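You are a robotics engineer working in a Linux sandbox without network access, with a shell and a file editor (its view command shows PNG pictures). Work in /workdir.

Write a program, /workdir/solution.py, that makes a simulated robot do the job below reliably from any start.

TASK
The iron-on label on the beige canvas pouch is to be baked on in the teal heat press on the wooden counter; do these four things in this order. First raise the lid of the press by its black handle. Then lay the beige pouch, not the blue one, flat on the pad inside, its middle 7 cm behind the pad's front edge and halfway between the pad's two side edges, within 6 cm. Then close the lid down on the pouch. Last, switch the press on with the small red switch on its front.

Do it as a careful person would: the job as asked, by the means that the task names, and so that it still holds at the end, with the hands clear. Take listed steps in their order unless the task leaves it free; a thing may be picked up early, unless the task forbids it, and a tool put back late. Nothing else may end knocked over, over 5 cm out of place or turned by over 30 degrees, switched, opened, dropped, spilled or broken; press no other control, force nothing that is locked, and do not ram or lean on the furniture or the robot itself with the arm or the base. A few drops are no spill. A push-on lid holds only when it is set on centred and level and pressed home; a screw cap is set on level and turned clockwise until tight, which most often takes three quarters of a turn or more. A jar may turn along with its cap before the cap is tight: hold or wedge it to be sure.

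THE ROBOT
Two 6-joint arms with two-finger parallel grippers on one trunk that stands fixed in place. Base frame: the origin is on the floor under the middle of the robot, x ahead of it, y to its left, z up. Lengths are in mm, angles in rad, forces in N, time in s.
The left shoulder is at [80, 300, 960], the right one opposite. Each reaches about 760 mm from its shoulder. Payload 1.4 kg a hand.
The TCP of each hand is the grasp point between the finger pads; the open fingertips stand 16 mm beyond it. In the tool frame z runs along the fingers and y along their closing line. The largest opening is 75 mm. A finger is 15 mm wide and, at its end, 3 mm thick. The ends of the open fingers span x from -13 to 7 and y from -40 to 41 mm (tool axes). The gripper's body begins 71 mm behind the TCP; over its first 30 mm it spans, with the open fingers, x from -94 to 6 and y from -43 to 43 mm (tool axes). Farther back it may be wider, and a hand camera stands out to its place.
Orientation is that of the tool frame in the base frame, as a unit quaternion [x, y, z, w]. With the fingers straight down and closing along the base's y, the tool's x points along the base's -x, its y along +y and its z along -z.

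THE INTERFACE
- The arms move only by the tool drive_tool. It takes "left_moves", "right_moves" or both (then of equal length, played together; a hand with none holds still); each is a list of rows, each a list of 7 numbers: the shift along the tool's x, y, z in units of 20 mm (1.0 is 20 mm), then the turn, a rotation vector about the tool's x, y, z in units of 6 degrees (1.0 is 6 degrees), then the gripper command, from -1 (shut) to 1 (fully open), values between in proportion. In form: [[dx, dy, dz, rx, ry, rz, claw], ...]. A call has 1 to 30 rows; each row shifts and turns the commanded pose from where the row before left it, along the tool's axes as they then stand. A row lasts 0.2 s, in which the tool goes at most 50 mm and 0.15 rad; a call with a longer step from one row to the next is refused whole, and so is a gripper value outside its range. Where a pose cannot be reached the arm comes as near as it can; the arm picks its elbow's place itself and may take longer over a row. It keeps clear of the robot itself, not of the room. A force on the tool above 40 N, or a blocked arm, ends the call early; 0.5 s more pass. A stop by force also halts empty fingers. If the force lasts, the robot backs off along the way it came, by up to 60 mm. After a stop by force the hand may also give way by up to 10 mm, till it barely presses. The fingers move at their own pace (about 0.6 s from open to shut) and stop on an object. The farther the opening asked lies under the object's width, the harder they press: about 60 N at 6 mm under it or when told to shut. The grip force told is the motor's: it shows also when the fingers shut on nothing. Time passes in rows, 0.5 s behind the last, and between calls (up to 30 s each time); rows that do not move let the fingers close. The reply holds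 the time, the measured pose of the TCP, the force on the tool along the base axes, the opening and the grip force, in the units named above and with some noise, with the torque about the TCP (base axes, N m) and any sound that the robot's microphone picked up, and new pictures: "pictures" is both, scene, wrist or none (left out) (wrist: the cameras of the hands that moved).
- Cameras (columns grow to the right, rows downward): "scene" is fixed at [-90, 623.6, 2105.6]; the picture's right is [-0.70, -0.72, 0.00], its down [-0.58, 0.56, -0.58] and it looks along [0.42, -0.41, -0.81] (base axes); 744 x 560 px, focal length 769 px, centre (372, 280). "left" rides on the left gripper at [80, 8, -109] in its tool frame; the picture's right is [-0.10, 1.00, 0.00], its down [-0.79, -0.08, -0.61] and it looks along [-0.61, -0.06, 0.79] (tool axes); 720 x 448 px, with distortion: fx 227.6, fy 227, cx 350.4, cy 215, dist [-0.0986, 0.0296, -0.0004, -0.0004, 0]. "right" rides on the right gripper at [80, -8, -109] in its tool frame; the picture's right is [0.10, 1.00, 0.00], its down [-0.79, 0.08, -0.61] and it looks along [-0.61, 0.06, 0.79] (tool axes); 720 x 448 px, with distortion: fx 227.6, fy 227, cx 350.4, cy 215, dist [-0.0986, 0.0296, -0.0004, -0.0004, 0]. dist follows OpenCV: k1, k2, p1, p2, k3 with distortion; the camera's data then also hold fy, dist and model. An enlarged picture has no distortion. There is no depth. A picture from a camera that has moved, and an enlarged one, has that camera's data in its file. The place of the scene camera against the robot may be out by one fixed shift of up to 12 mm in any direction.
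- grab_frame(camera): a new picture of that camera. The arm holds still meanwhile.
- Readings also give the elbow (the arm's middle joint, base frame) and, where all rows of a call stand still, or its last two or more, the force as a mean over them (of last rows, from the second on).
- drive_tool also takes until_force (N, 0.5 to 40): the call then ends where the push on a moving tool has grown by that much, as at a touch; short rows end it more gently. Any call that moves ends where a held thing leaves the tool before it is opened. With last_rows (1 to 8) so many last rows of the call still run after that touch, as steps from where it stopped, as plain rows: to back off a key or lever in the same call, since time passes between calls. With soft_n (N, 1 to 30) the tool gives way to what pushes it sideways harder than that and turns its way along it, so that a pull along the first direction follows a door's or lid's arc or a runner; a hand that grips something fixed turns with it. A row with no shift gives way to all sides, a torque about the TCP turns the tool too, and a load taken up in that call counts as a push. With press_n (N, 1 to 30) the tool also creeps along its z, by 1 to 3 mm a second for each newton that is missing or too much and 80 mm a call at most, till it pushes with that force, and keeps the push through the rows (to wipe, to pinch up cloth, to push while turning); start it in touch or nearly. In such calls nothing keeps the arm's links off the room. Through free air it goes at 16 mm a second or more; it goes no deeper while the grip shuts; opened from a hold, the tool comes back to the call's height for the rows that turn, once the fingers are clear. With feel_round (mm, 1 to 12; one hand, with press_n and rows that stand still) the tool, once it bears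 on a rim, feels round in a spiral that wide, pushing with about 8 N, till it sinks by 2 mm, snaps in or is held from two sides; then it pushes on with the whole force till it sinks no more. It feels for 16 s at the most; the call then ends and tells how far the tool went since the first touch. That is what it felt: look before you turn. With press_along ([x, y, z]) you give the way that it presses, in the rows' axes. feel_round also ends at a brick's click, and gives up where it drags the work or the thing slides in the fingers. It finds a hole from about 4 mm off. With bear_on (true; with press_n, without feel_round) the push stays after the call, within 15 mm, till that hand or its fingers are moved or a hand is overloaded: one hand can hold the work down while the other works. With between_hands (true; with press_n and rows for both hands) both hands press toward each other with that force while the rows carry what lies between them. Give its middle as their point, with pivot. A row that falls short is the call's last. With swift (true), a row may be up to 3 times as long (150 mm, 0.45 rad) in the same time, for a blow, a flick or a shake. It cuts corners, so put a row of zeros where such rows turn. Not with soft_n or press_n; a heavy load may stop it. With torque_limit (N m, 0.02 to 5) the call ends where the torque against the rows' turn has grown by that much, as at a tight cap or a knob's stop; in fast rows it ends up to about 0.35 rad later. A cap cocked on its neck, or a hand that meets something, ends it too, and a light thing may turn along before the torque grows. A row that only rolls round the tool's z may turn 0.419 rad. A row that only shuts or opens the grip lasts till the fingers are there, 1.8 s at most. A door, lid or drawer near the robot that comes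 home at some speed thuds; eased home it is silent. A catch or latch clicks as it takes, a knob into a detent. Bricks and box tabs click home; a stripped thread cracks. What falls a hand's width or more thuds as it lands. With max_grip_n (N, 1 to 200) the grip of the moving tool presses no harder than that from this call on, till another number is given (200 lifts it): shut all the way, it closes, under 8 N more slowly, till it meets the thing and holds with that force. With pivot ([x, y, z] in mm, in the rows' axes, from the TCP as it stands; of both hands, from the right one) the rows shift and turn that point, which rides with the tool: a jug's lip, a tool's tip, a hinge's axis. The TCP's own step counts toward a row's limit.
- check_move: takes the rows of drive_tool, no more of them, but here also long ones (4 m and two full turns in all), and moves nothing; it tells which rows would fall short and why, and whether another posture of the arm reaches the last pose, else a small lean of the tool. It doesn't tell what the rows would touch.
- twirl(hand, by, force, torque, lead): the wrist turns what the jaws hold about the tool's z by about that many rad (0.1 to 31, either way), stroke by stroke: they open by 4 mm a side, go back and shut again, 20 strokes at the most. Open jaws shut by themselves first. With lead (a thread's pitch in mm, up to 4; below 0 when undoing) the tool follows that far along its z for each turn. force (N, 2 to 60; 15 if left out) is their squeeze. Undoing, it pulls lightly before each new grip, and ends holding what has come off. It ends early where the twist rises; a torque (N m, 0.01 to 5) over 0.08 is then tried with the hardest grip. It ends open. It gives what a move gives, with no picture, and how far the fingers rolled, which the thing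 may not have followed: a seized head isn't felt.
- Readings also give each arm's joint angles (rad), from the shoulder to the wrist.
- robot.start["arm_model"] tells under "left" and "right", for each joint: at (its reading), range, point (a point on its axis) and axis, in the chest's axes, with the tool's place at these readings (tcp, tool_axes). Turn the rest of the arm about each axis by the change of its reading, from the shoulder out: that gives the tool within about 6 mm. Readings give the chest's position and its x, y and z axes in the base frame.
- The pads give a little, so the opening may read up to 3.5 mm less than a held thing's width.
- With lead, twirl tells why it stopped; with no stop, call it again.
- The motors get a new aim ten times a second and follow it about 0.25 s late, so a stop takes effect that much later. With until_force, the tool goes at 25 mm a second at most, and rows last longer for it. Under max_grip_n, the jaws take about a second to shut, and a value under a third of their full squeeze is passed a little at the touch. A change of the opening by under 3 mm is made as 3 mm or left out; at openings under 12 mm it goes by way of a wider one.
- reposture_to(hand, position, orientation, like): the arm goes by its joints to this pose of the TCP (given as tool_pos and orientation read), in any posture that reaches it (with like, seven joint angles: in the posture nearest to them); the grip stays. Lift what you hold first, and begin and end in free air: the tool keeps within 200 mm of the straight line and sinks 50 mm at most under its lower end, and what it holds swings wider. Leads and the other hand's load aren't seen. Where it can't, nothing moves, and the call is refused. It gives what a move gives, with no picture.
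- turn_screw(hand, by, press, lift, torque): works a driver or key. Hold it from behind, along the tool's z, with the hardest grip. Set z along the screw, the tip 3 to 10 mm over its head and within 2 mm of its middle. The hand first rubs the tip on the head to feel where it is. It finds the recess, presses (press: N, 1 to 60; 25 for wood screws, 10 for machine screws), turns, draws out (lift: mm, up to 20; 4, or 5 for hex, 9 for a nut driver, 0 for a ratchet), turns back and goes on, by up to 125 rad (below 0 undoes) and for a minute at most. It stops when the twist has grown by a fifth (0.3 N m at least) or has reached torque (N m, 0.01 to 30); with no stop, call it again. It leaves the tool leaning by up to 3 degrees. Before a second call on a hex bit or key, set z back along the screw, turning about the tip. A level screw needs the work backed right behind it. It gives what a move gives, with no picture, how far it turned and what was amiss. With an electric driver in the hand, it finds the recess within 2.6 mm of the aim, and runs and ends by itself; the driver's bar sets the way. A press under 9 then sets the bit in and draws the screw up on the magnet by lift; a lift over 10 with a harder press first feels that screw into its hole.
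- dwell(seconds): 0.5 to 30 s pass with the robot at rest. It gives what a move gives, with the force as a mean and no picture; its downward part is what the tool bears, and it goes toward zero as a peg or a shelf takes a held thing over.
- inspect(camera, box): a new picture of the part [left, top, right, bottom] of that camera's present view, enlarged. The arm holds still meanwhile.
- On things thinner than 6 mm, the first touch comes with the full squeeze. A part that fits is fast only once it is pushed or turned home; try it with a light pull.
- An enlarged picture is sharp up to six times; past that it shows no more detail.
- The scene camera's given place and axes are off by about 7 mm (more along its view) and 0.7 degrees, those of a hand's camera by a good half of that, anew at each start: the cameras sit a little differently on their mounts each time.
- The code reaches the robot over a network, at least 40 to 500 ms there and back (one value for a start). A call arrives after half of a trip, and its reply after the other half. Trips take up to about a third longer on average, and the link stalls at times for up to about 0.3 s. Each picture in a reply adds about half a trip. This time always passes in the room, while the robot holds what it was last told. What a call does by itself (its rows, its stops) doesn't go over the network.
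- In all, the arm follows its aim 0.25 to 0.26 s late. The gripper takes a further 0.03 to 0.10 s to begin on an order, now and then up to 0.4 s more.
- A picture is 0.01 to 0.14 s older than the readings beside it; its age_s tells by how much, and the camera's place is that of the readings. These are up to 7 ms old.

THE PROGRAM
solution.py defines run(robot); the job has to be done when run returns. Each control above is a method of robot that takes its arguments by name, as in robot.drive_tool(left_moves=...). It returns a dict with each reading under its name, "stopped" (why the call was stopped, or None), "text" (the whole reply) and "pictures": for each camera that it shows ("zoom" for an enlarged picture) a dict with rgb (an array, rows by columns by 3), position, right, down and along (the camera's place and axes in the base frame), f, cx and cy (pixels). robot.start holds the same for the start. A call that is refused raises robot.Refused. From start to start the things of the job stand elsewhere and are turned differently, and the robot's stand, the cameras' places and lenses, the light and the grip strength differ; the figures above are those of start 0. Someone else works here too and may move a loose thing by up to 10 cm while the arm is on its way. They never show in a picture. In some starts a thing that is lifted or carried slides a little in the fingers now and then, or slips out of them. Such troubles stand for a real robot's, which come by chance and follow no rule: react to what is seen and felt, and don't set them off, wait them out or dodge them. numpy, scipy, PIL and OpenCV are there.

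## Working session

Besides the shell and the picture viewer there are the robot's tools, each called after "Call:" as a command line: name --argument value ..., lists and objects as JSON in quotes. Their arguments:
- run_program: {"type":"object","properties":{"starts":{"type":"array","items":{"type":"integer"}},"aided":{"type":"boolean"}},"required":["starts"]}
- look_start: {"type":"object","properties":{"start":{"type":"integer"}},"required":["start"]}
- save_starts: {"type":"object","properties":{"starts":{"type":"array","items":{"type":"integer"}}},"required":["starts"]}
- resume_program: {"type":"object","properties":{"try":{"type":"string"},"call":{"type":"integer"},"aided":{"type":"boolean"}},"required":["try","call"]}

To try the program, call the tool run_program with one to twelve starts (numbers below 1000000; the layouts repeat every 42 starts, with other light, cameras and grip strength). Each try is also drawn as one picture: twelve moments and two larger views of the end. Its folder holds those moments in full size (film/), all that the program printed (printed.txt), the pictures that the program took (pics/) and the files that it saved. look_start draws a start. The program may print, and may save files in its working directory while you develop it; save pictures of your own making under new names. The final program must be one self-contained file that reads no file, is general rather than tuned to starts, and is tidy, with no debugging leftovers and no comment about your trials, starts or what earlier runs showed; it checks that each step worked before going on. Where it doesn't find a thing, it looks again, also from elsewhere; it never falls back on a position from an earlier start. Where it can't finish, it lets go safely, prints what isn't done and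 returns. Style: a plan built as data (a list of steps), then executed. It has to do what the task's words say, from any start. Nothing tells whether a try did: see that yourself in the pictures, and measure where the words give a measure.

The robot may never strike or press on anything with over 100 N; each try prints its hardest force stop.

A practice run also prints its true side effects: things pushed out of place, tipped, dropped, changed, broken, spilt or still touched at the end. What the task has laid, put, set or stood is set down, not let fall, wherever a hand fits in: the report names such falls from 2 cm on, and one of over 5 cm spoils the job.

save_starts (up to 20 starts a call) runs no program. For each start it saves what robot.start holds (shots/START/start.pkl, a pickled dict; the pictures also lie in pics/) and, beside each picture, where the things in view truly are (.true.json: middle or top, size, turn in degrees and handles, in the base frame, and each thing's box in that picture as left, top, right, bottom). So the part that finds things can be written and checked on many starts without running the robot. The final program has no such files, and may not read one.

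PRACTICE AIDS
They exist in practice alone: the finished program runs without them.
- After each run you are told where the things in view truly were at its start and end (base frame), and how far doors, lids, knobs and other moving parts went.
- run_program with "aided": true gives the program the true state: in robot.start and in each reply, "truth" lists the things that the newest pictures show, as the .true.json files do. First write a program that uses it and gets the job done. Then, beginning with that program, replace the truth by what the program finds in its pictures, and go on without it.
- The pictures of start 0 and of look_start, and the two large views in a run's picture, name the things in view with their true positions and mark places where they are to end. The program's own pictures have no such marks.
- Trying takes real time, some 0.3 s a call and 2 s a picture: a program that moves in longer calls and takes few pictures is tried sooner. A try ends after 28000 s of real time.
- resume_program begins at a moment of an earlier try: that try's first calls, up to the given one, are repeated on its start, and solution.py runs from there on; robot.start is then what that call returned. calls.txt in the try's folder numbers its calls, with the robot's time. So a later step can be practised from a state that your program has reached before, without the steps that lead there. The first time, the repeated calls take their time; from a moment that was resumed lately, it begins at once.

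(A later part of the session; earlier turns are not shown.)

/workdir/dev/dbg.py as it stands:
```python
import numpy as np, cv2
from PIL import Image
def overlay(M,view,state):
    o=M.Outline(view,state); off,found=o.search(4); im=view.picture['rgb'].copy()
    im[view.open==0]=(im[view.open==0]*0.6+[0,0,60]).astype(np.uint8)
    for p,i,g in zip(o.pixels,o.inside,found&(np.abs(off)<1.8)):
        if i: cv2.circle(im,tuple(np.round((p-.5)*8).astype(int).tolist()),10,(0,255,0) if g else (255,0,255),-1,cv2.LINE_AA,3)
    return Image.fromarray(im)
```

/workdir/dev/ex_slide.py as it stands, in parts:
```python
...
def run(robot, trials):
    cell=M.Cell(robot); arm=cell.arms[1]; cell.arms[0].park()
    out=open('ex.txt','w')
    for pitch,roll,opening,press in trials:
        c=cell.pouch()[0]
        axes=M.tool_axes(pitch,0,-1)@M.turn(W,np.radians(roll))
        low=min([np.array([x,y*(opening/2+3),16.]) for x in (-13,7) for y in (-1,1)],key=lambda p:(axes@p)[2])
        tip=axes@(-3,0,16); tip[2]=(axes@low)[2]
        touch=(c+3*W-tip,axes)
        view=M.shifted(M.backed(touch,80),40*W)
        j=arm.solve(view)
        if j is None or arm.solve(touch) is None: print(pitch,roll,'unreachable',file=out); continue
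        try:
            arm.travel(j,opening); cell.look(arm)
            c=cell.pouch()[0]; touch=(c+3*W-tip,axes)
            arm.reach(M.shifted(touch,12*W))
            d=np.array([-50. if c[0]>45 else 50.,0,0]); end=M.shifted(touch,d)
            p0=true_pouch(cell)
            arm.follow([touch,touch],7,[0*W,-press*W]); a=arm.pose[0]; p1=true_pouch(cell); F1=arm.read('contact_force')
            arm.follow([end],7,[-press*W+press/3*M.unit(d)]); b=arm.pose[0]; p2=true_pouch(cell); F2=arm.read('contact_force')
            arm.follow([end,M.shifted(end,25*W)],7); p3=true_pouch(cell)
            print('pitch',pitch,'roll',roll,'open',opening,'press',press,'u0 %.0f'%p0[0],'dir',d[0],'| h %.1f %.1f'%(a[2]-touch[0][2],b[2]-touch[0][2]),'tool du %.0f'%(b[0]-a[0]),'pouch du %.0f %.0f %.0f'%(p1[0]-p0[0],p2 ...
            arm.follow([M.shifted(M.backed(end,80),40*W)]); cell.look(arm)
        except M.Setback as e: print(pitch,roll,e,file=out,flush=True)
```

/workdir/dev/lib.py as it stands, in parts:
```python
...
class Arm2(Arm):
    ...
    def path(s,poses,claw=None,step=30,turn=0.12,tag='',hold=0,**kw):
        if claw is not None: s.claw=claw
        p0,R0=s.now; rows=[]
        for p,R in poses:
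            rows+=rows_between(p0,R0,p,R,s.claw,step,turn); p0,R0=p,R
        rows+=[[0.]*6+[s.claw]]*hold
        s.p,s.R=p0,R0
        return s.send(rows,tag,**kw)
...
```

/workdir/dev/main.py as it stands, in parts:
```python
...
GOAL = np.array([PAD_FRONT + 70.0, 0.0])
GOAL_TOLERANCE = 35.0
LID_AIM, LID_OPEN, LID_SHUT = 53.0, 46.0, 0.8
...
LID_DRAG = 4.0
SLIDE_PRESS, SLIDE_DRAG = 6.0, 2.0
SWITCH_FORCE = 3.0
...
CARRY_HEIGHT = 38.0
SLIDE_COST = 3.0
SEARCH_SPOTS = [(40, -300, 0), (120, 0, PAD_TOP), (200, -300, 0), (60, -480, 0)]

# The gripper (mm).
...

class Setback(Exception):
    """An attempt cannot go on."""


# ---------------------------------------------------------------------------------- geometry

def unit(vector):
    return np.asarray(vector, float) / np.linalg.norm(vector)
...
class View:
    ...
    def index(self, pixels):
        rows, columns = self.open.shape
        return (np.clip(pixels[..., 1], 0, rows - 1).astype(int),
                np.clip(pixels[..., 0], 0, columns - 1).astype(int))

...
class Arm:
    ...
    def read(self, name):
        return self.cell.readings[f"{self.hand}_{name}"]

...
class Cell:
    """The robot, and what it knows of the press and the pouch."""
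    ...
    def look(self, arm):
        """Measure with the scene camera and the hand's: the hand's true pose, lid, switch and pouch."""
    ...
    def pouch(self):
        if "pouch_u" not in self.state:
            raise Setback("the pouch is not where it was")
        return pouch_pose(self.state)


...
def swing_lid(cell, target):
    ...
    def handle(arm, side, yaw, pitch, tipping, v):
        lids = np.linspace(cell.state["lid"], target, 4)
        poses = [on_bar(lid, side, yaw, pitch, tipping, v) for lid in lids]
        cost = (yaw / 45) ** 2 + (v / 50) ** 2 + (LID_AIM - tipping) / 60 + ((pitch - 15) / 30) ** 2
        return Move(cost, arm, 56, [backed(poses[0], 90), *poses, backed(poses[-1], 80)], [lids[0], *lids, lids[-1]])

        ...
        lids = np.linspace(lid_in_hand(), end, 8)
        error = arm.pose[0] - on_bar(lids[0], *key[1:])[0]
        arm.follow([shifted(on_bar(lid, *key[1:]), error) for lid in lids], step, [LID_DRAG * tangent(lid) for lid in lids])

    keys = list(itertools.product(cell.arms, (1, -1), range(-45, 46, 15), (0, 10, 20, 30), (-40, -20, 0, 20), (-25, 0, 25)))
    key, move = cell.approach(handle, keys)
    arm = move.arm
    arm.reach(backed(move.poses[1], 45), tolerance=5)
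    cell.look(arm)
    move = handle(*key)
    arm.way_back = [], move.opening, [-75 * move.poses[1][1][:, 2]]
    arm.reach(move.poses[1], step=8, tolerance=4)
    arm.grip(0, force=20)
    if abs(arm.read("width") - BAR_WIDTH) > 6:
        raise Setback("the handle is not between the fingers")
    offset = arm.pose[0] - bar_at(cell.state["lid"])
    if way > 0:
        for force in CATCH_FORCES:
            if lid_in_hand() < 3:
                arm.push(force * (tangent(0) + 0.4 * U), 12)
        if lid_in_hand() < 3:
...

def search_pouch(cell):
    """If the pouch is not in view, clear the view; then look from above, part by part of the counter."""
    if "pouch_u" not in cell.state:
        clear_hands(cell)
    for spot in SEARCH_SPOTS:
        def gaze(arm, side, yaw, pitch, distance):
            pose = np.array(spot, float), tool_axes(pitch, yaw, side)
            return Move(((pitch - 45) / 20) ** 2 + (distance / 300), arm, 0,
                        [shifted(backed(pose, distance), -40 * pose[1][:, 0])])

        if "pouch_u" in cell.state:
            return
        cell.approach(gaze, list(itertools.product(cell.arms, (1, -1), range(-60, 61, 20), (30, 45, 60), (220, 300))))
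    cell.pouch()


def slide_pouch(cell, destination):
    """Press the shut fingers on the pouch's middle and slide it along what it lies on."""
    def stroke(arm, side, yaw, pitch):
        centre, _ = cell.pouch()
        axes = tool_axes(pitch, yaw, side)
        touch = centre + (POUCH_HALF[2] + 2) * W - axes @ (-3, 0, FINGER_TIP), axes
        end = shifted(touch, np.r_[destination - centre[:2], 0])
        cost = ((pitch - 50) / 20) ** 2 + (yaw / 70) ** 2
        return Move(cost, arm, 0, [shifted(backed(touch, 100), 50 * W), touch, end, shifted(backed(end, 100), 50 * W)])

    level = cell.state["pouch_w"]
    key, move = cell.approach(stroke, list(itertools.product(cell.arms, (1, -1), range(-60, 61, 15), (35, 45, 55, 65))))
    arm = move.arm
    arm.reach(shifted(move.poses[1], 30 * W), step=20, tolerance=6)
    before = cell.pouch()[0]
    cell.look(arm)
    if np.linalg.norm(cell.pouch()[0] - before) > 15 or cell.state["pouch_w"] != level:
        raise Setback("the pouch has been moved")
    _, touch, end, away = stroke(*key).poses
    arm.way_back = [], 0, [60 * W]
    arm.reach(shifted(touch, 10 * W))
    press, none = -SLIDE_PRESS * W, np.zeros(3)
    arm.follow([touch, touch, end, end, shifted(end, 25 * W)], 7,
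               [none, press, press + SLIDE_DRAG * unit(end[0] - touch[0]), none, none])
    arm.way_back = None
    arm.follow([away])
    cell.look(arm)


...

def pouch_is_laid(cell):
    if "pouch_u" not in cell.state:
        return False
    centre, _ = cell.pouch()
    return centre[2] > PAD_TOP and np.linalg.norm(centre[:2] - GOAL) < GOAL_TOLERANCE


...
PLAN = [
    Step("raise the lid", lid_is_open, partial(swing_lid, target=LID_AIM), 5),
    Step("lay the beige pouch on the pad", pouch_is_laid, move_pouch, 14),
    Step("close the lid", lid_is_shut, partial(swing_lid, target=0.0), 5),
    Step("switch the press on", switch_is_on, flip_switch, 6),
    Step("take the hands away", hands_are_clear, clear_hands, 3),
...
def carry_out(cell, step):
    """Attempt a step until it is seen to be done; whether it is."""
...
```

Call:
run_program --starts '[6,15]' --aided true

```text
start 6: the program ran to its end; ended at 291 s after 163 calls; force stops 0; side effects: none; picture: runs/023_start6/film.png
truly, at the start (base frame, mm): heat press lid middle [706.0, 200.0, 957.0], turned to -0.0 degrees (shut 0.0, open 55.0); canvas pouch middle [660.0, -93.0, 853.0], turned 75.0 degrees; heat press power switch middle [539.0, 80.0, 874.0], turned to -0.0 degrees (shut 0.0, open 40.0); heat press heat dial middle [540.0, 150.0, 882.0], turned to 0.0 degrees (shut 0.0, open 180.0); tumble dryer start button middle [504.0, 465.0, 760.0], slid to -0.0 (shut 0.0, open 2.0); creased cotton square middle [680.0, -460.0, 865.0], its own corners [[552.0, -335.0, 867.0], [551.0, -583.0, 864.0], [809.0, -582.0, 865.0], [810.0, -335.0, 864.0]], 99% lying open; wool pressing mat middle [680.0, -460.0, 856.0], turned -90.0 degrees; tumble dryer power button middle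 [504.0, 570.0, 760.0], slid to -0.0 (shut 0.0, open 2.0); mug middle [650.0, 520.0, 897.0], turned -90.0 degrees
truly, at the end (base frame, mm): heat press lid middle [706.0, 200.0, 957.0], turned to -0.0 degrees (shut 0.0, open 55.0); canvas pouch middle [567.0, -87.0, 853.0], turned 73.0 degrees; heat press power switch middle [539.0, 80.0, 874.0], turned to -0.0 degrees (shut 0.0, open 40.0); heat press heat dial middle [540.0, 150.0, 882.0], turned to 0.0 degrees (shut 0.0, open 180.0); heat press middle [755.0, 200.0, 910.0], turned -90.0 degrees; tumble dryer power button middle [504.0, 570.0, 760.0], slid to -0.0 (shut 0.0, open 2.0); creased cotton square middle [680.0, -460.0, 865.0], its own corners [[552.0, -335.0, 867.0], [551.0, -583.0, 864.0], [809.0, -582.0, 865.0], [810.0, -335.0, 864.0]], 99% lying open; wool pressing mat middle [680.0, -460.0, 856.0], turned -90.0 degrees; tumble dryer program dial middle [496.0, 725.0, 776.0], turned to -0.0 degrees (shut 0.0, open 315.0); mug middle [650.0, 520.0, 897.0], turned -90.0 degrees; pressing bench top left drawer middle [743.0, 70.0, 650.0], slid to 0.0 (shut 0.0, open 353.0)
truly, parts that move: heat press lid turns from 0 (shut) to 55 (open) degrees: -0 at the start, -0 to -0 on the way, -0 at the end; heat press power switch turns from 0 (shut) to 40 (open) degrees: -0 at the start, -0 to -0 on the way, -0 at the end; heat press heat dial turns from 0 (shut) to 180 (open) degrees: 0 at the start, 0 to 0 on the way, 0 at the end; tumble dryer start button slides from 0 (shut) to 2 (open) mm: -0 at the start, -0 to -0 on the way, -0 at the end; tumble dryer power button slides from 0 (shut) to 2 (open) mm: -0 at the start, -0 to -0 on the way, -0 at the end; tumble dryer program dial turns from 0 (shut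) to 315 (open) degrees: -0 at the start, -0 to -0 on the way, -0 at the end; pressing bench top left drawer slides from 0 (shut) to 353 (open) mm: 0 at the start, 0 to 0 on the way, 0 at the end

start 15: the program ran to its end; ended at 173 s after 112 calls; force stops 0; side effects: none; picture: runs/023_start15/film.png
truly, at the start (base frame, mm): heat press lid middle [706.0, 150.0, 957.0], turned to -0.0 degrees (shut 0.0, open 55.0); canvas pouch middle [646.0, -137.0, 853.0], turned 16.0 degrees; heat press power switch middle [539.0, 30.0, 874.0], turned to -0.0 degrees (shut 0.0, open 40.0); tumble dryer start button middle [504.0, 415.0, 760.0], slid to -0.0 (shut 0.0, open 2.0); heat press heat dial middle [540.0, 100.0, 882.0], turned to 0.0 degrees (shut 0.0, open 180.0); tumble dryer power button middle [504.0, 520.0, 760.0], slid to -0.0 (shut 0.0, open 2.0); mug middle [650.0, 470.0, 897.0], turned -90.0 degrees; creased cotton square middle [680.0, -510.0, 865.0], its own corners [[552.0, -385.0, 867.0], [551.0, -633.0, 864.0], [809.0, -632.0, 865.0], [810.0, -385.0, 864.0]], 99% lying open; wool pressing mat middle [680.0, -510.0, 856.0], turned -90.0 degrees; heat press middle [755.0, 150.0, 910.0], turned -90.0 degrees; tumble dryer program dial middle [496.0, 675.0, 776.0], turned to -0.0 degrees (shut 0.0, open 315.0); kettle switch middle [803.0, 483.0, 888.0], turned to 0.0 degrees (shut 0.0, open 14.0)
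truly, at the end (base frame, mm): heat press lid middle [706.0, 150.0, 957.0], turned to -0.0 degrees (shut 0.0, open 55.0); canvas pouch middle [603.0, -135.0, 853.0], turned 15.0 degrees; heat press power switch middle [539.0, 30.0, 874.0], turned to -0.0 degrees (shut 0.0, open 40.0); heat press heat dial middle [540.0, 100.0, 882.0], turned to 0.0 degrees (shut 0.0, open 180.0); heat press middle [755.0, 150.0, 910.0], turned -90.0 degrees; creased cotton square middle [680.0, -510.0, 865.0], its own corners [[552.0, -385.0, 867.0], [551.0, -633.0, 864.0], [809.0, -632.0, 865.0], [810.0, -385.0, 864.0]], 99% lying open; wool pressing mat middle [680.0, -510.0, 856.0], turned -90.0 degrees; pressing bench top left drawer middle [743.0, 20.0, 650.0], slid to 0.0 (shut 0.0, open 353.0); tumble dryer power button middle [504.0, 520.0, 760.0], slid to -0.0 (shut 0.0, open 2.0); tumble dryer program dial middle [496.0, 675.0, 776.0], turned to -0.0 degrees (shut 0.0, open 315.0)
truly, parts that move: heat press lid turns from 0 (shut) to 55 (open) degrees: -0 at the start, -0 to -0 on the way, -0 at the end; heat press power switch turns from 0 (shut) to 40 (open) degrees: -0 at the start, -0 to -0 on the way, -0 at the end; tumble dryer start button slides from 0 (shut) to 2 (open) mm: -0 at the start, -0 to -0 on the way, -0 at the end; heat press heat dial turns from 0 (shut) to 180 (open) degrees: 0 at the start, 0 to 0 on the way, 0 at the end; tumble dryer power button slides from 0 (shut) to 2 (open) mm: -0 at the start, -0 to -0 on the way, -0 at the end; tumble dryer program dial turns from 0 (shut) to 315 (open) degrees: -0 at the start, -0 to -0 on the way, -0 at the end; kettle switch turns from 0 (shut) to 14 (open) degrees: 0 at the start, 0 to 0 on the way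, 0 at the end; pressing bench top left drawer slides from 0 (shut) to 353 (open) mm: 0 at the start, 0 to 0 on the way, 0 at the end
```

```bash
cd /workdir; for d in runs/023_*; do echo $d; cat $d/ex.txt | sed 's/\[ */[/g; s/  */ /g'; done
```

```text
runs/023_start15
pitch 45 roll 0 open 0 press 6 u0 96 dir -50.0 | h -2.4 -1.7 tool du -47 pouch du 0 -8 -1 F [-6. -2. 6.] [7. 2. 2.]
pitch 45 roll 0 open 0 press 6 u0 87 dir -50.0 | h -3.0 -2.7 tool du -49 pouch du 1 -12 0 F [-8. -4. 6.] [5. 1. 2.]
pitch 45 roll 0 open 0 press 3 u0 76 dir -50.0 | h -1.6 -1.2 tool du -51 pouch du 0 -13 0 F [0. 1. 4.] [7. 2. 2.]
pitch 45 roll 0 open 0 press 3 u0 63 dir -50.0 | h -2.3 -1.2 tool du -49 pouch du 0 -12 -1 F [-5. -3. 2.] [4. 1. 0.]
pitch 45 roll 0 open 0 press 12 u0 50 dir -50.0 | h -4.6 -5.0 tool du -44 pouch du 1 -3 -1 F [-7. -3. 13.] [6. 1. 8.]
pitch 45 roll 0 open 0 press 12 u0 47 dir -50.0 | h -4.7 -5.2 tool du -47 pouch du 1 -3 -1 F [-3. -0. 13.] [6. 1. 7.]
pitch 30 roll 0 open 0 press 6 u0 44 dir 50.0 | h -4.7 -5.3 tool du 51 pouch du 0 46 0 F [-6. -5. 8.] [-8. -2. 8.]
pitch 30 roll 0 open 0 press 6 u0 90 dir -50.0 | h -4.7 -3.8 tool du -48 pouch du 0 -37 -2 F [-4. -0. 7.] [6. 2. 0.]
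65 0 unreachable
65 0 unreachable
85 0 unreachable
85 0 unreachable
60 90 unreachable
60 90 unreachable
60 -90 unreachable
60 -90 unreachable
60 90 unreachable
60 90 unreachable
85 90 unreachable
85 90 unreachable
pitch 45 roll 90 open 30 press 6 u0 51 dir -50.0 | h -0.7 -0.0 tool du -52 pouch du 2 0 -1 F [-3. -1. 7.] [6. 1. 5.]
pitch 45 roll 90 open 30 press 6 u0 52 dir -50.0 | h -1.1 -1.2 tool du -53 pouch du 2 -1 0 F [-6. -1. 6.] [-0. -1. 5.]
runs/023_start6
pitch 45 roll 0 open 0 press 6 u0 110 dir -50.0 | h -5.4 -3.8 tool du -49 pouch du 1 -8 -1 F [-6. -2. 7.] [9. 4. 3.]
pitch 45 roll 0 open 0 press 6 u0 102 dir -50.0 | h -5.8 -4.5 tool du -48 pouch du 1 -8 0 F [-6. -3. 7.] [7. 3. 2.]
pitch 45 roll 0 open 0 press 3 u0 95 dir -50.0 | h -3.4 -2.5 tool du -47 pouch du 0 -21 0 F [-2. -0. 5.] [6. 3. 2.]
pitch 45 roll 0 open 0 press 3 u0 74 dir -50.0 | h -3.6 -2.9 tool du -49 pouch du 0 -33 -1 F [-8. -3. 4.] [6. 3. 1.]
pitch 45 roll 0 open 0 press 12 u0 40 dir 50.0 | h -7.4 -6.9 tool du 54 pouch du 1 4 0 F [-5. -1. 14.] [-9. -2. 12.]
pitch 45 roll 0 open 0 press 12 u0 45 dir -50.0 | h -8.2 -7.6 tool du -50 pouch du 1 -3 -1 F [-6. -1. 14.] [3. -2. 7.]
pitch 30 roll 0 open 0 press 6 u0 42 dir 50.0 | h -3.9 -3.6 tool du 52 pouch du 0 49 0 F [-2. -1. 6.] [-5. 0. 6.]
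pitch 30 roll 0 open 0 press 6 u0 91 dir -50.0 | h -3.8 -2.9 tool du -49 pouch du 1 -44 -1 F [-2. 0. 7.] [8. 3. 2.]
pitch 65 roll 0 open 0 press 6 u0 47 dir -50.0 | h -5.3 -4.4 tool du -43 pouch du 0 -39 -1 F [-5. -2. 7.] [7. 1. 4.]
pitch 65 roll 0 open 0 press 6 u0 7 dir 50.0 | h -5.2 -5.3 tool du 46 pouch du 0 43 4 F [-4. -2. 7.] [-14. -7. 6.]
85 0 unreachable
85 0 unreachable
pitch 60 roll 90 open 0 press 6 u0 54 dir -50.0 | h -6.7 -6.6 tool du -39 pouch du 0 -36 0 F [-11. -5. 2.] [8. 2. 5.]
pitch 60 roll 90 open 0 press 6 u0 18 dir 50.0 | h -6.5 -5.9 tool du 42 pouch du 0 38 1 F [-6. -4. 7.] [-13. -4. 6.]
60 -90 unreachable
60 -90 unreachable
60 90 unreachable
60 90 unreachable
85 90 unreachable
85 90 unreachable
pitch 45 roll 90 open 30 press 6 u0 57 dir -50.0 | h -6.9 -5.8 tool du -50 pouch du 0 0 -1 F [-3. -2. 9.] [1. 0. 4.]
pitch 45 roll 90 open 30 press 6 u0 56 dir -50.0 | h -7.5 -6.5 tool du -47 pouch du 1 -39 -1 F [-1. 0. 7.] [5. 2. 3.]
```

```bash
cd /workdir; sed -i 's/d=np.array(\[-50. if c\[0\]>45 else 50.,0,0\])/d=np.array([-50. if c[0]>55 else 50.,0,0])/' dev/ex_slide.py; cat > solution.py <<'E'
import sys
sys.path.insert(0,'/workdir/dev'); sys.modules.pop('ex_slide',None)
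import ex_slide
def run(robot):
    T=[(p,0,0,f) for p,f in [(26,5),(30,5),(34,5),(38,5),(42,5),(50,5),(55,5),(60,5),(22,5),(30,2.5),(30,10)] for _ in range(2)]
    ex_slide.run(robot,T)
E
```

```text
(no output)
```

Call:
run_program --starts '[14,13,22]' --aided true

```text
start 14: the program ran to its end; ended at 316 s after 238 calls; force stops 0; side effects: none; picture: runs/024_start14/film.png
truly, at the start (base frame, mm): heat press lid middle [706.0, 200.0, 957.0], turned to -0.0 degrees (shut 0.0, open 55.0); canvas pouch middle [648.0, -95.0, 853.0], turned -37.0 degrees; heat press power switch middle [539.0, 80.0, 874.0], turned to -0.0 degrees (shut 0.0, open 40.0); heat press heat dial middle [540.0, 150.0, 882.0], turned to 0.0 degrees (shut 0.0, open 180.0); tumble dryer start button middle [504.0, 465.0, 760.0], slid to -0.0 (shut 0.0, open 2.0); creased cotton square middle [680.0, -460.0, 865.0], its own corners [[552.0, -335.0, 867.0], [551.0, -583.0, 864.0], [809.0, -582.0, 865.0], [810.0, -335.0, 864.0]], 99% lying open; wool pressing mat middle [680.0, -460.0, 856.0], turned -90.0 degrees; tumble dryer power button middle [504.0, 570.0, 760.0], slid to -0.0 (shut 0.0, open 2.0); mug middle [650.0, 520.0, 897.0], turned -90.0 degrees
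truly, at the end (base frame, mm): heat press lid middle [706.0, 200.0, 957.0], turned to -0.0 degrees (shut 0.0, open 55.0); canvas pouch middle [639.0, -81.0, 853.0], turned -37.0 degrees; heat press power switch middle [539.0, 80.0, 874.0], turned to -0.0 degrees (shut 0.0, open 40.0); heat press middle [755.0, 200.0, 910.0], turned -90.0 degrees; pressing bench top left drawer middle [743.0, 70.0, 650.0], slid to 0.0 (shut 0.0, open 353.0); creased cotton square middle [680.0, -460.0, 865.0], its own corners [[552.0, -335.0, 867.0], [551.0, -583.0, 864.0], [809.0, -582.0, 865.0], [810.0, -335.0, 864.0]], 99% lying open; wool pressing mat middle [680.0, -460.0, 856.0], turned -90.0 degrees; canvas pouch middle [937.0, -170.0, 853.0], turned -180.0 degrees; tumble dryer power button middle [504.0, 570.0, 760.0], slid to -0.0 (shut 0.0, open 2.0); tumble dryer program dial middle [496.0, 725.0, 776.0], turned to -0.0 degrees (shut 0.0, open 315.0)
truly, parts that move: heat press lid turns from 0 (shut) to 55 (open) degrees: -0 at the start, -0 to -0 on the way, -0 at the end; heat press power switch turns from 0 (shut) to 40 (open) degrees: -0 at the start, -0 to -0 on the way, -0 at the end; heat press heat dial turns from 0 (shut) to 180 (open) degrees: 0 at the start, 0 to 0 on the way, 0 at the end; tumble dryer start button slides from 0 (shut) to 2 (open) mm: -0 at the start, -0 to -0 on the way, -0 at the end; tumble dryer power button slides from 0 (shut) to 2 (open) mm: -0 at the start, -0 to -0 on the way, -0 at the end; tumble dryer program dial turns from 0 (shut) to 315 (open) degrees: -0 at the start, -0 to -0 on the way, -0 at the end; pressing bench top left drawer slides from 0 (shut) to 353 (open) mm: 0 at the start, 0 to 0 on the way, 0 at the end

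start 13: the program ran to its end; ended at 280 s after 199 calls; force stops 0; side effects: none; picture: runs/024_start13/film.png
truly, at the start (base frame, mm): heat press lid middle [706.0, 250.0, 957.0], turned to -0.0 degrees (shut 0.0, open 55.0); canvas pouch middle [586.0, -34.0, 853.0], turned -152.0 degrees; heat press power switch middle [539.0, 130.0, 874.0], turned to -0.0 degrees (shut 0.0, open 40.0); heat press heat dial middle [540.0, 200.0, 882.0], turned to 0.0 degrees (shut 0.0, open 180.0); creased cotton square middle [680.0, -410.0, 865.0], its own corners [[552.0, -285.0, 867.0], [551.0, -533.0, 864.0], [809.0, -532.0, 865.0], [810.0, -285.0, 864.0]], 99% lying open; wool pressing mat middle [680.0, -410.0, 856.0], turned -90.0 degrees; tumble dryer start button middle [504.0, 515.0, 760.0], slid to -0.0 (shut 0.0, open 2.0); tumble dryer power button middle [504.0, 620.0, 760.0], slid to -0.0 (shut 0.0, open 2.0); mug middle [650.0, 570.0, 897.0], turned -90.0 degrees
truly, at the end (base frame, mm): heat press lid middle [706.0, 250.0, 957.0], turned to -0.0 degrees (shut 0.0, open 55.0); canvas pouch middle [630.0, -24.0, 853.0], turned -151.0 degrees; heat press heat dial middle [540.0, 200.0, 882.0], turned to 0.0 degrees (shut 0.0, open 180.0); heat press middle [755.0, 250.0, 910.0], turned -90.0 degrees; pressing bench top left drawer middle [743.0, 120.0, 650.0], slid to 0.0 (shut 0.0, open 353.0); canvas pouch middle [937.0, -120.0, 853.0], turned -180.0 degrees; creased cotton square middle [680.0, -410.0, 865.0], its own corners [[552.0, -285.0, 867.0], [551.0, -533.0, 864.0], [809.0, -532.0, 865.0], [810.0, -285.0, 864.0]], 99% lying open; wool pressing mat middle [680.0, -410.0, 856.0], turned -90.0 degrees; tumble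 dryer start button middle [504.0, 515.0, 760.0], slid to -0.0 (shut 0.0, open 2.0); tumble dryer power button middle [504.0, 620.0, 760.0], slid to -0.0 (shut 0.0, open 2.0)
truly, parts that move: heat press lid turns from 0 (shut) to 55 (open) degrees: -0 at the start, -0 to -0 on the way, -0 at the end; heat press power switch turns from 0 (shut) to 40 (open) degrees: -0 at the start, -0 to -0 on the way, -0 at the end; heat press heat dial turns from 0 (shut) to 180 (open) degrees: 0 at the start, 0 to 0 on the way, 0 at the end; tumble dryer start button slides from 0 (shut) to 2 (open) mm: -0 at the start, -0 to -0 on the way, -0 at the end; tumble dryer power button slides from 0 (shut) to 2 (open) mm: -0 at the start, -0 to -0 on the way, -0 at the end; pressing bench top left drawer slides from 0 (shut) to 353 (open) mm: 0 at the start, 0 to 0 on the way, 0 at the end

start 22: the program ran to its end; ended at 331 s after 248 calls; force stops 0; side effects: none; picture: runs/024_start22/film.png
truly, at the start (base frame, mm): heat press lid middle [676.0, -323.0, 957.0], turned to -0.0 degrees (shut 0.0, open 55.0); canvas pouch middle [383.0, -448.0, 853.0], turned 152.0 degrees; heat press power switch middle [473.0, -289.0, 874.0], turned to -0.0 degrees (shut 0.0, open 40.0); heat press heat dial middle [523.0, -241.0, 882.0], turned to 0.0 degrees (shut 0.0, open 180.0); pressing bench top left drawer middle [610.0, -440.0, 650.0], slid to 0.0 (shut 0.0, open 353.0); heat press middle [711.0, -357.0, 910.0], turned -135.0 degrees
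truly, at the end (base frame, mm): heat press lid middle [676.0, -323.0, 957.0], turned to -0.0 degrees (shut 0.0, open 55.0); canvas pouch middle [425.0, -452.0, 853.0], turned 155.0 degrees; heat press power switch middle [473.0, -289.0, 874.0], turned to -0.0 degrees (shut 0.0, open 40.0); heat press heat dial middle [523.0, -241.0, 882.0], turned to 0.0 degrees (shut 0.0, open 180.0); heat press middle [711.0, -357.0, 910.0], turned -135.0 degrees; pressing bench top left drawer middle [610.0, -440.0, 650.0], slid to 0.0 (shut 0.0, open 353.0); creased cotton square middle [191.0, -771.0, 865.0], its own corners [[188.0, -592.0, 867.0], [13.0, -767.0, 864.0], [196.0, -949.0, 865.0], [371.0, -774.0, 864.0]], 99% lying open; wool pressing mat middle [191.0, -771.0, 856.0], turned -135.0 degrees; canvas pouch middle [578.0, -748.0, 853.0], turned 135.0 degrees
truly, parts that move: heat press lid turns from 0 (shut) to 55 (open) degrees: -0 at the start, -0 to -0 on the way, -0 at the end; heat press power switch turns from 0 (shut) to 40 (open) degrees: -0 at the start, -0 to -0 on the way, -0 at the end; heat press heat dial turns from 0 (shut) to 180 (open) degrees: 0 at the start, 0 to 0 on the way, 0 at the end; pressing bench top left drawer slides from 0 (shut) to 353 (open) mm: 0 at the start, 0 to 0 on the way, 0 at the end
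```

```bash
cd /workdir; for d in runs/024_*; do echo $d; grep -h LOOK $d/log.txt | tail -1 | grep -o 'tot \[[^]]*\] \[[^]]*\]'; cat $d/ex.txt | sed 's/\[ */[/g; s/  */ /g; s/ roll 0 open 0//; s/ F .*//; s/dir [-0-9.]* //'; done
```

```text
runs/024_start13
tot [ -9.9 -14.4 -22.4] [-1.6 -1.3  0.1]
pitch 26 press 5 u0 36 | h 0.1 -0.1 tool du 52 pouch du 0 48 0
pitch 26 press 5 u0 84 | h -2.8 -1.8 tool du -49 pouch du 1 -45 -1
pitch 30 press 5 u0 39 | h -2.4 -2.9 tool du 51 pouch du 0 50 -1
pitch 30 press 5 u0 88 | h -3.3 -1.9 tool du -47 pouch du 1 -43 -2
pitch 34 press 5 u0 44 | h -2.0 -2.5 tool du 52 pouch du 0 48 0
pitch 34 press 5 u0 92 | h -3.0 -2.2 tool du -47 pouch du 0 -44 -2
pitch 38 press 5 u0 46 | h -2.1 -2.3 tool du 52 pouch du 1 48 0
pitch 38 press 5 u0 95 | h -2.6 -0.8 tool du -45 pouch du 0 -43 -1
pitch 42 press 5 u0 51 | h -1.3 -1.6 tool du 51 pouch du 0 12 0
pitch 42 press 5 u0 63 | h -1.8 -0.9 tool du -48 pouch du 0 -7 -1
pitch 50 press 5 u0 55 | h -0.7 0.2 tool du -45 pouch du 2 -42 -2
pitch 50 press 5 u0 13 | h -0.7 -1.2 tool du 49 pouch du 0 49 1
55 0 unreachable
55 0 unreachable
60 0 unreachable
60 0 unreachable
pitch 22 press 5 u0 63 | h -0.3 1.5 tool du -48 pouch du 0 -46 -3
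pitch 22 press 5 u0 14 | h 0.1 -1.0 tool du 50 pouch du 0 47 3
pitch 30 press 2.5 u0 64 | h -2.0 -0.4 tool du -46 pouch du 0 -43 -1
pitch 30 press 2.5 u0 20 | h -1.5 -2.2 tool du 51 pouch du 0 50 -1
pitch 30 press 10 u0 69 | h -5.2 -3.6 tool du -47 pouch du 2 -43 -1
pitch 30 press 10 u0 27 | h -4.4 -4.7 tool du 57 pouch du 0 55 -2
runs/024_start14
tot [10.5 -9.2 -6.5] [-0.3 -0.  -2.3]
pitch 26 press 5 u0 98 | h -5.7 -5.0 tool du -52 pouch du 0 -47 0
pitch 26 press 5 u0 51 | h -8.6 -8.5 tool du 53 pouch du 0 50 0
pitch 30 press 5 u0 101 | h -7.6 -6.2 tool du -48 pouch du 1 -46 0
pitch 30 press 5 u0 56 | h -6.5 -6.2 tool du -52 pouch du 0 -47 0
pitch 34 press 5 u0 9 | h -6.5 -6.4 tool du 52 pouch du 0 51 0
pitch 34 press 5 u0 60 | h -8.1 -6.8 tool du -48 pouch du 0 -45 0
pitch 38 press 5 u0 15 | h -7.8 -7.6 tool du 52 pouch du 0 12 0
pitch 38 press 5 u0 27 | h -8.7 -8.2 tool du 54 pouch du 0 13 0
pitch 42 press 5 u0 40 | h -7.9 -8.1 tool du 50 pouch du 0 12 0
pitch 42 press 5 u0 52 | h -8.7 -8.3 tool du 51 pouch du 0 10 0
pitch 50 press 5 u0 62 | h -7.7 -6.9 tool du -49 pouch du 0 -46 0
pitch 50 press 5 u0 16 | h -7.9 -7.7 tool du 50 pouch du 0 49 1
pitch 55 press 5 u0 66 | h -7.2 -6.0 tool du -45 pouch du 0 -43 -3
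pitch 55 press 5 u0 20 | h -7.4 -7.1 tool du 50 pouch du 0 49 3
pitch 60 press 5 u0 72 | h -7.3 -6.2 tool du -47 pouch du 0 -45 -1
pitch 60 press 5 u0 26 | h -6.9 -7.1 tool du 50 pouch du 0 48 1
pitch 22 press 5 u0 75 | h -3.8 -2.7 tool du -52 pouch du 0 -50 -1
pitch 22 press 5 u0 24 | h -3.6 -4.3 tool du 48 pouch du 1 46 1
pitch 30 press 2.5 u0 72 | h -5.8 -5.4 tool du -53 pouch du 0 -37 0
pitch 30 press 2.5 u0 35 | h -5.7 -5.9 tool du 50 pouch du 0 49 0
pitch 30 press 10 u0 84 | h -9.8 -8.8 tool du -49 pouch du 1 -46 -1
pitch 30 press 10 u0 38 | h -9.8 -9.2 tool du 53 pouch du 1 50 0
runs/024_start22
tot [-24.8  -5.   14.2] [-3.2 -1.3  2. ]
pitch 26 press 5 u0 38 | h -9.3 -9.5 tool du 49 pouch du 0 44 1
pitch 26 press 5 u0 82 | h -8.8 -7.8 tool du -52 pouch du 0 -29 -1
pitch 30 press 5 u0 52 | h -8.0 -8.2 tool du 53 pouch du 1 49 0
pitch 30 press 5 u0 102 | h -7.3 -6.5 tool du -50 pouch du 0 -33 0
pitch 34 press 5 u0 69 | h -7.2 -6.0 tool du -51 pouch du 0 -33 0
pitch 34 press 5 u0 36 | h -7.4 -7.5 tool du 50 pouch du 0 48 0
pitch 38 press 5 u0 84 | h -6.4 -5.5 tool du -52 pouch du 0 -17 0
pitch 38 press 5 u0 67 | h -6.9 -5.8 tool du -51 pouch du 0 -25 0
pitch 42 press 5 u0 43 | h -6.2 -6.8 tool du 52 pouch du 0 11 0
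pitch 42 press 5 u0 54 | h -6.0 -5.6 tool du -51 pouch du 0 -14 0
pitch 50 press 5 u0 40 | h -5.6 -5.3 tool du 51 pouch du 1 49 1
pitch 50 press 5 u0 91 | h -5.5 -4.9 tool du -50 pouch du 0 -49 -1
pitch 55 press 5 u0 41 | h -4.8 -4.8 tool du 49 pouch du 0 49 0
pitch 55 press 5 u0 90 | h -4.5 -4.0 tool du -48 pouch du 1 -47 -1
pitch 60 press 5 u0 43 | h -3.6 -3.8 tool du 50 pouch du 1 50 0
pitch 60 press 5 u0 94 | h -3.8 -3.7 tool du -50 pouch du 0 -47 0
pitch 22 press 5 u0 47 | h -5.8 -7.3 tool du 51 pouch du 0 49 1
pitch 22 press 5 u0 96 | h -5.0 -4.7 tool du -50 pouch du 0 -49 -1
pitch 30 press 2.5 u0 46 | h -7.2 -7.3 tool du 50 pouch du 0 40 0
pitch 30 press 2.5 u0 86 | h -6.9 -6.1 tool du -51 pouch du 0 -21 0
pitch 30 press 10 u0 65 | h -9.4 -8.5 tool du -51 pouch du 0 -45 0
pitch 30 press 10 u0 21 | h -9.4 -9.8 tool du 54 pouch du 0 49 0
```

```bash
cd /workdir; cp dev/wrap.py solution.py; python - <<'E'
s=open('dev/main.py').read()
s=s.replace('''        cost = ((pitch - 50) / 20) ** 2 + (yaw / 70) ** 2
''','''        cost = ((pitch - 59) / 20) ** 2 + (yaw / 70) ** 2
''')
s=s.replace("range(-60, 61, 15), (35, 45, 55, 65))))","range(-60, 61, 15), SLIDE_PITCHES)))")
s=s.replace("SLIDE_PRESS, SLIDE_DRAG = 6.0, 2.0","SLIDE_PRESS, SLIDE_DRAG = 7.0, 3.0")
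s=s.replace('''SLIDE_COST = 3.0
''','''SLIDE_COST = 3.0
SLIDE_PITCHES = (30, 54, 59, 64)  # Half-way between flat and steep, the fingertips have little hold.
''')
s=s.replace("GOAL_TOLERANCE = 35.0","GOAL_AIMED, GOAL_ALLOWED = 28.0, 50.0")
s=s.replace('''class Setback(Exception):
    """An attempt cannot go on."""
''','''class Setback(Exception):
    """An attempt cannot go on."""


class Undone(Exception):
    """What the step before has done holds no longer."""
''')
s=s.replace('''    cell.look(arm)
    move = handle(*key)
''','''    cell.look(arm)
    if way < 0 and cell.state["lid"] > LID_OPEN and "pouch_u" in cell.state and not pouch_is_laid(cell, GOAL_ALLOWED):
        raise Undone("the pouch has been moved")
    move = handle(*key)
''')
s=s.replace('''    search_pouch(cell)
    centre, axes = cell.pouch()
''','''    if cell.state["lid"] < LID_OPEN - 6:
        raise Undone("the lid has come down")
    search_pouch(cell)
    centre, axes = cell.pouch()
''')
s=s.replace('''def pouch_is_laid(cell):''','''def pouch_is_laid(cell, tolerance=GOAL_AIMED):''')
s=s.replace("np.linalg.norm(centre[:2] - GOAL) < GOAL_TOLERANCE","np.linalg.norm(centre[:2] - GOAL) < tolerance")
old=s[s.index('def run(robot):'):]
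new='''def execute(cell, plan):
    """Carry out the steps in their order, going back to one that has come undone; those left undone."""
    done, returns = 0, 3
    while done < len(plan) and returns >= 0:
        try:
            if not carry_out(cell, plan[done]):
                break
            done += 1
        except Undone as reason:
            print(f"{plan[done].name}: {reason}; going back a step")
            done, returns = done - 1, returns - 1
    return plan[done:-1] + ([] if carry_out(cell, plan[-1]) else plan[-1:])


def run(robot):
    try:
        left = execute(Cell(robot), PLAN)
    except (Setback, robot.Refused) as reason:
        print(f"stopping: {reason}")
        left = PLAN
    print("not done: " + ", ".join(step.name for step in left) if left else "all steps are done")
'''
s=s.replace(old,new)
open('dev/main.py','w').write(s)
E
python -c "import sys; sys.path.insert(0,'dev'); import main"
```

```text
(no output)
```

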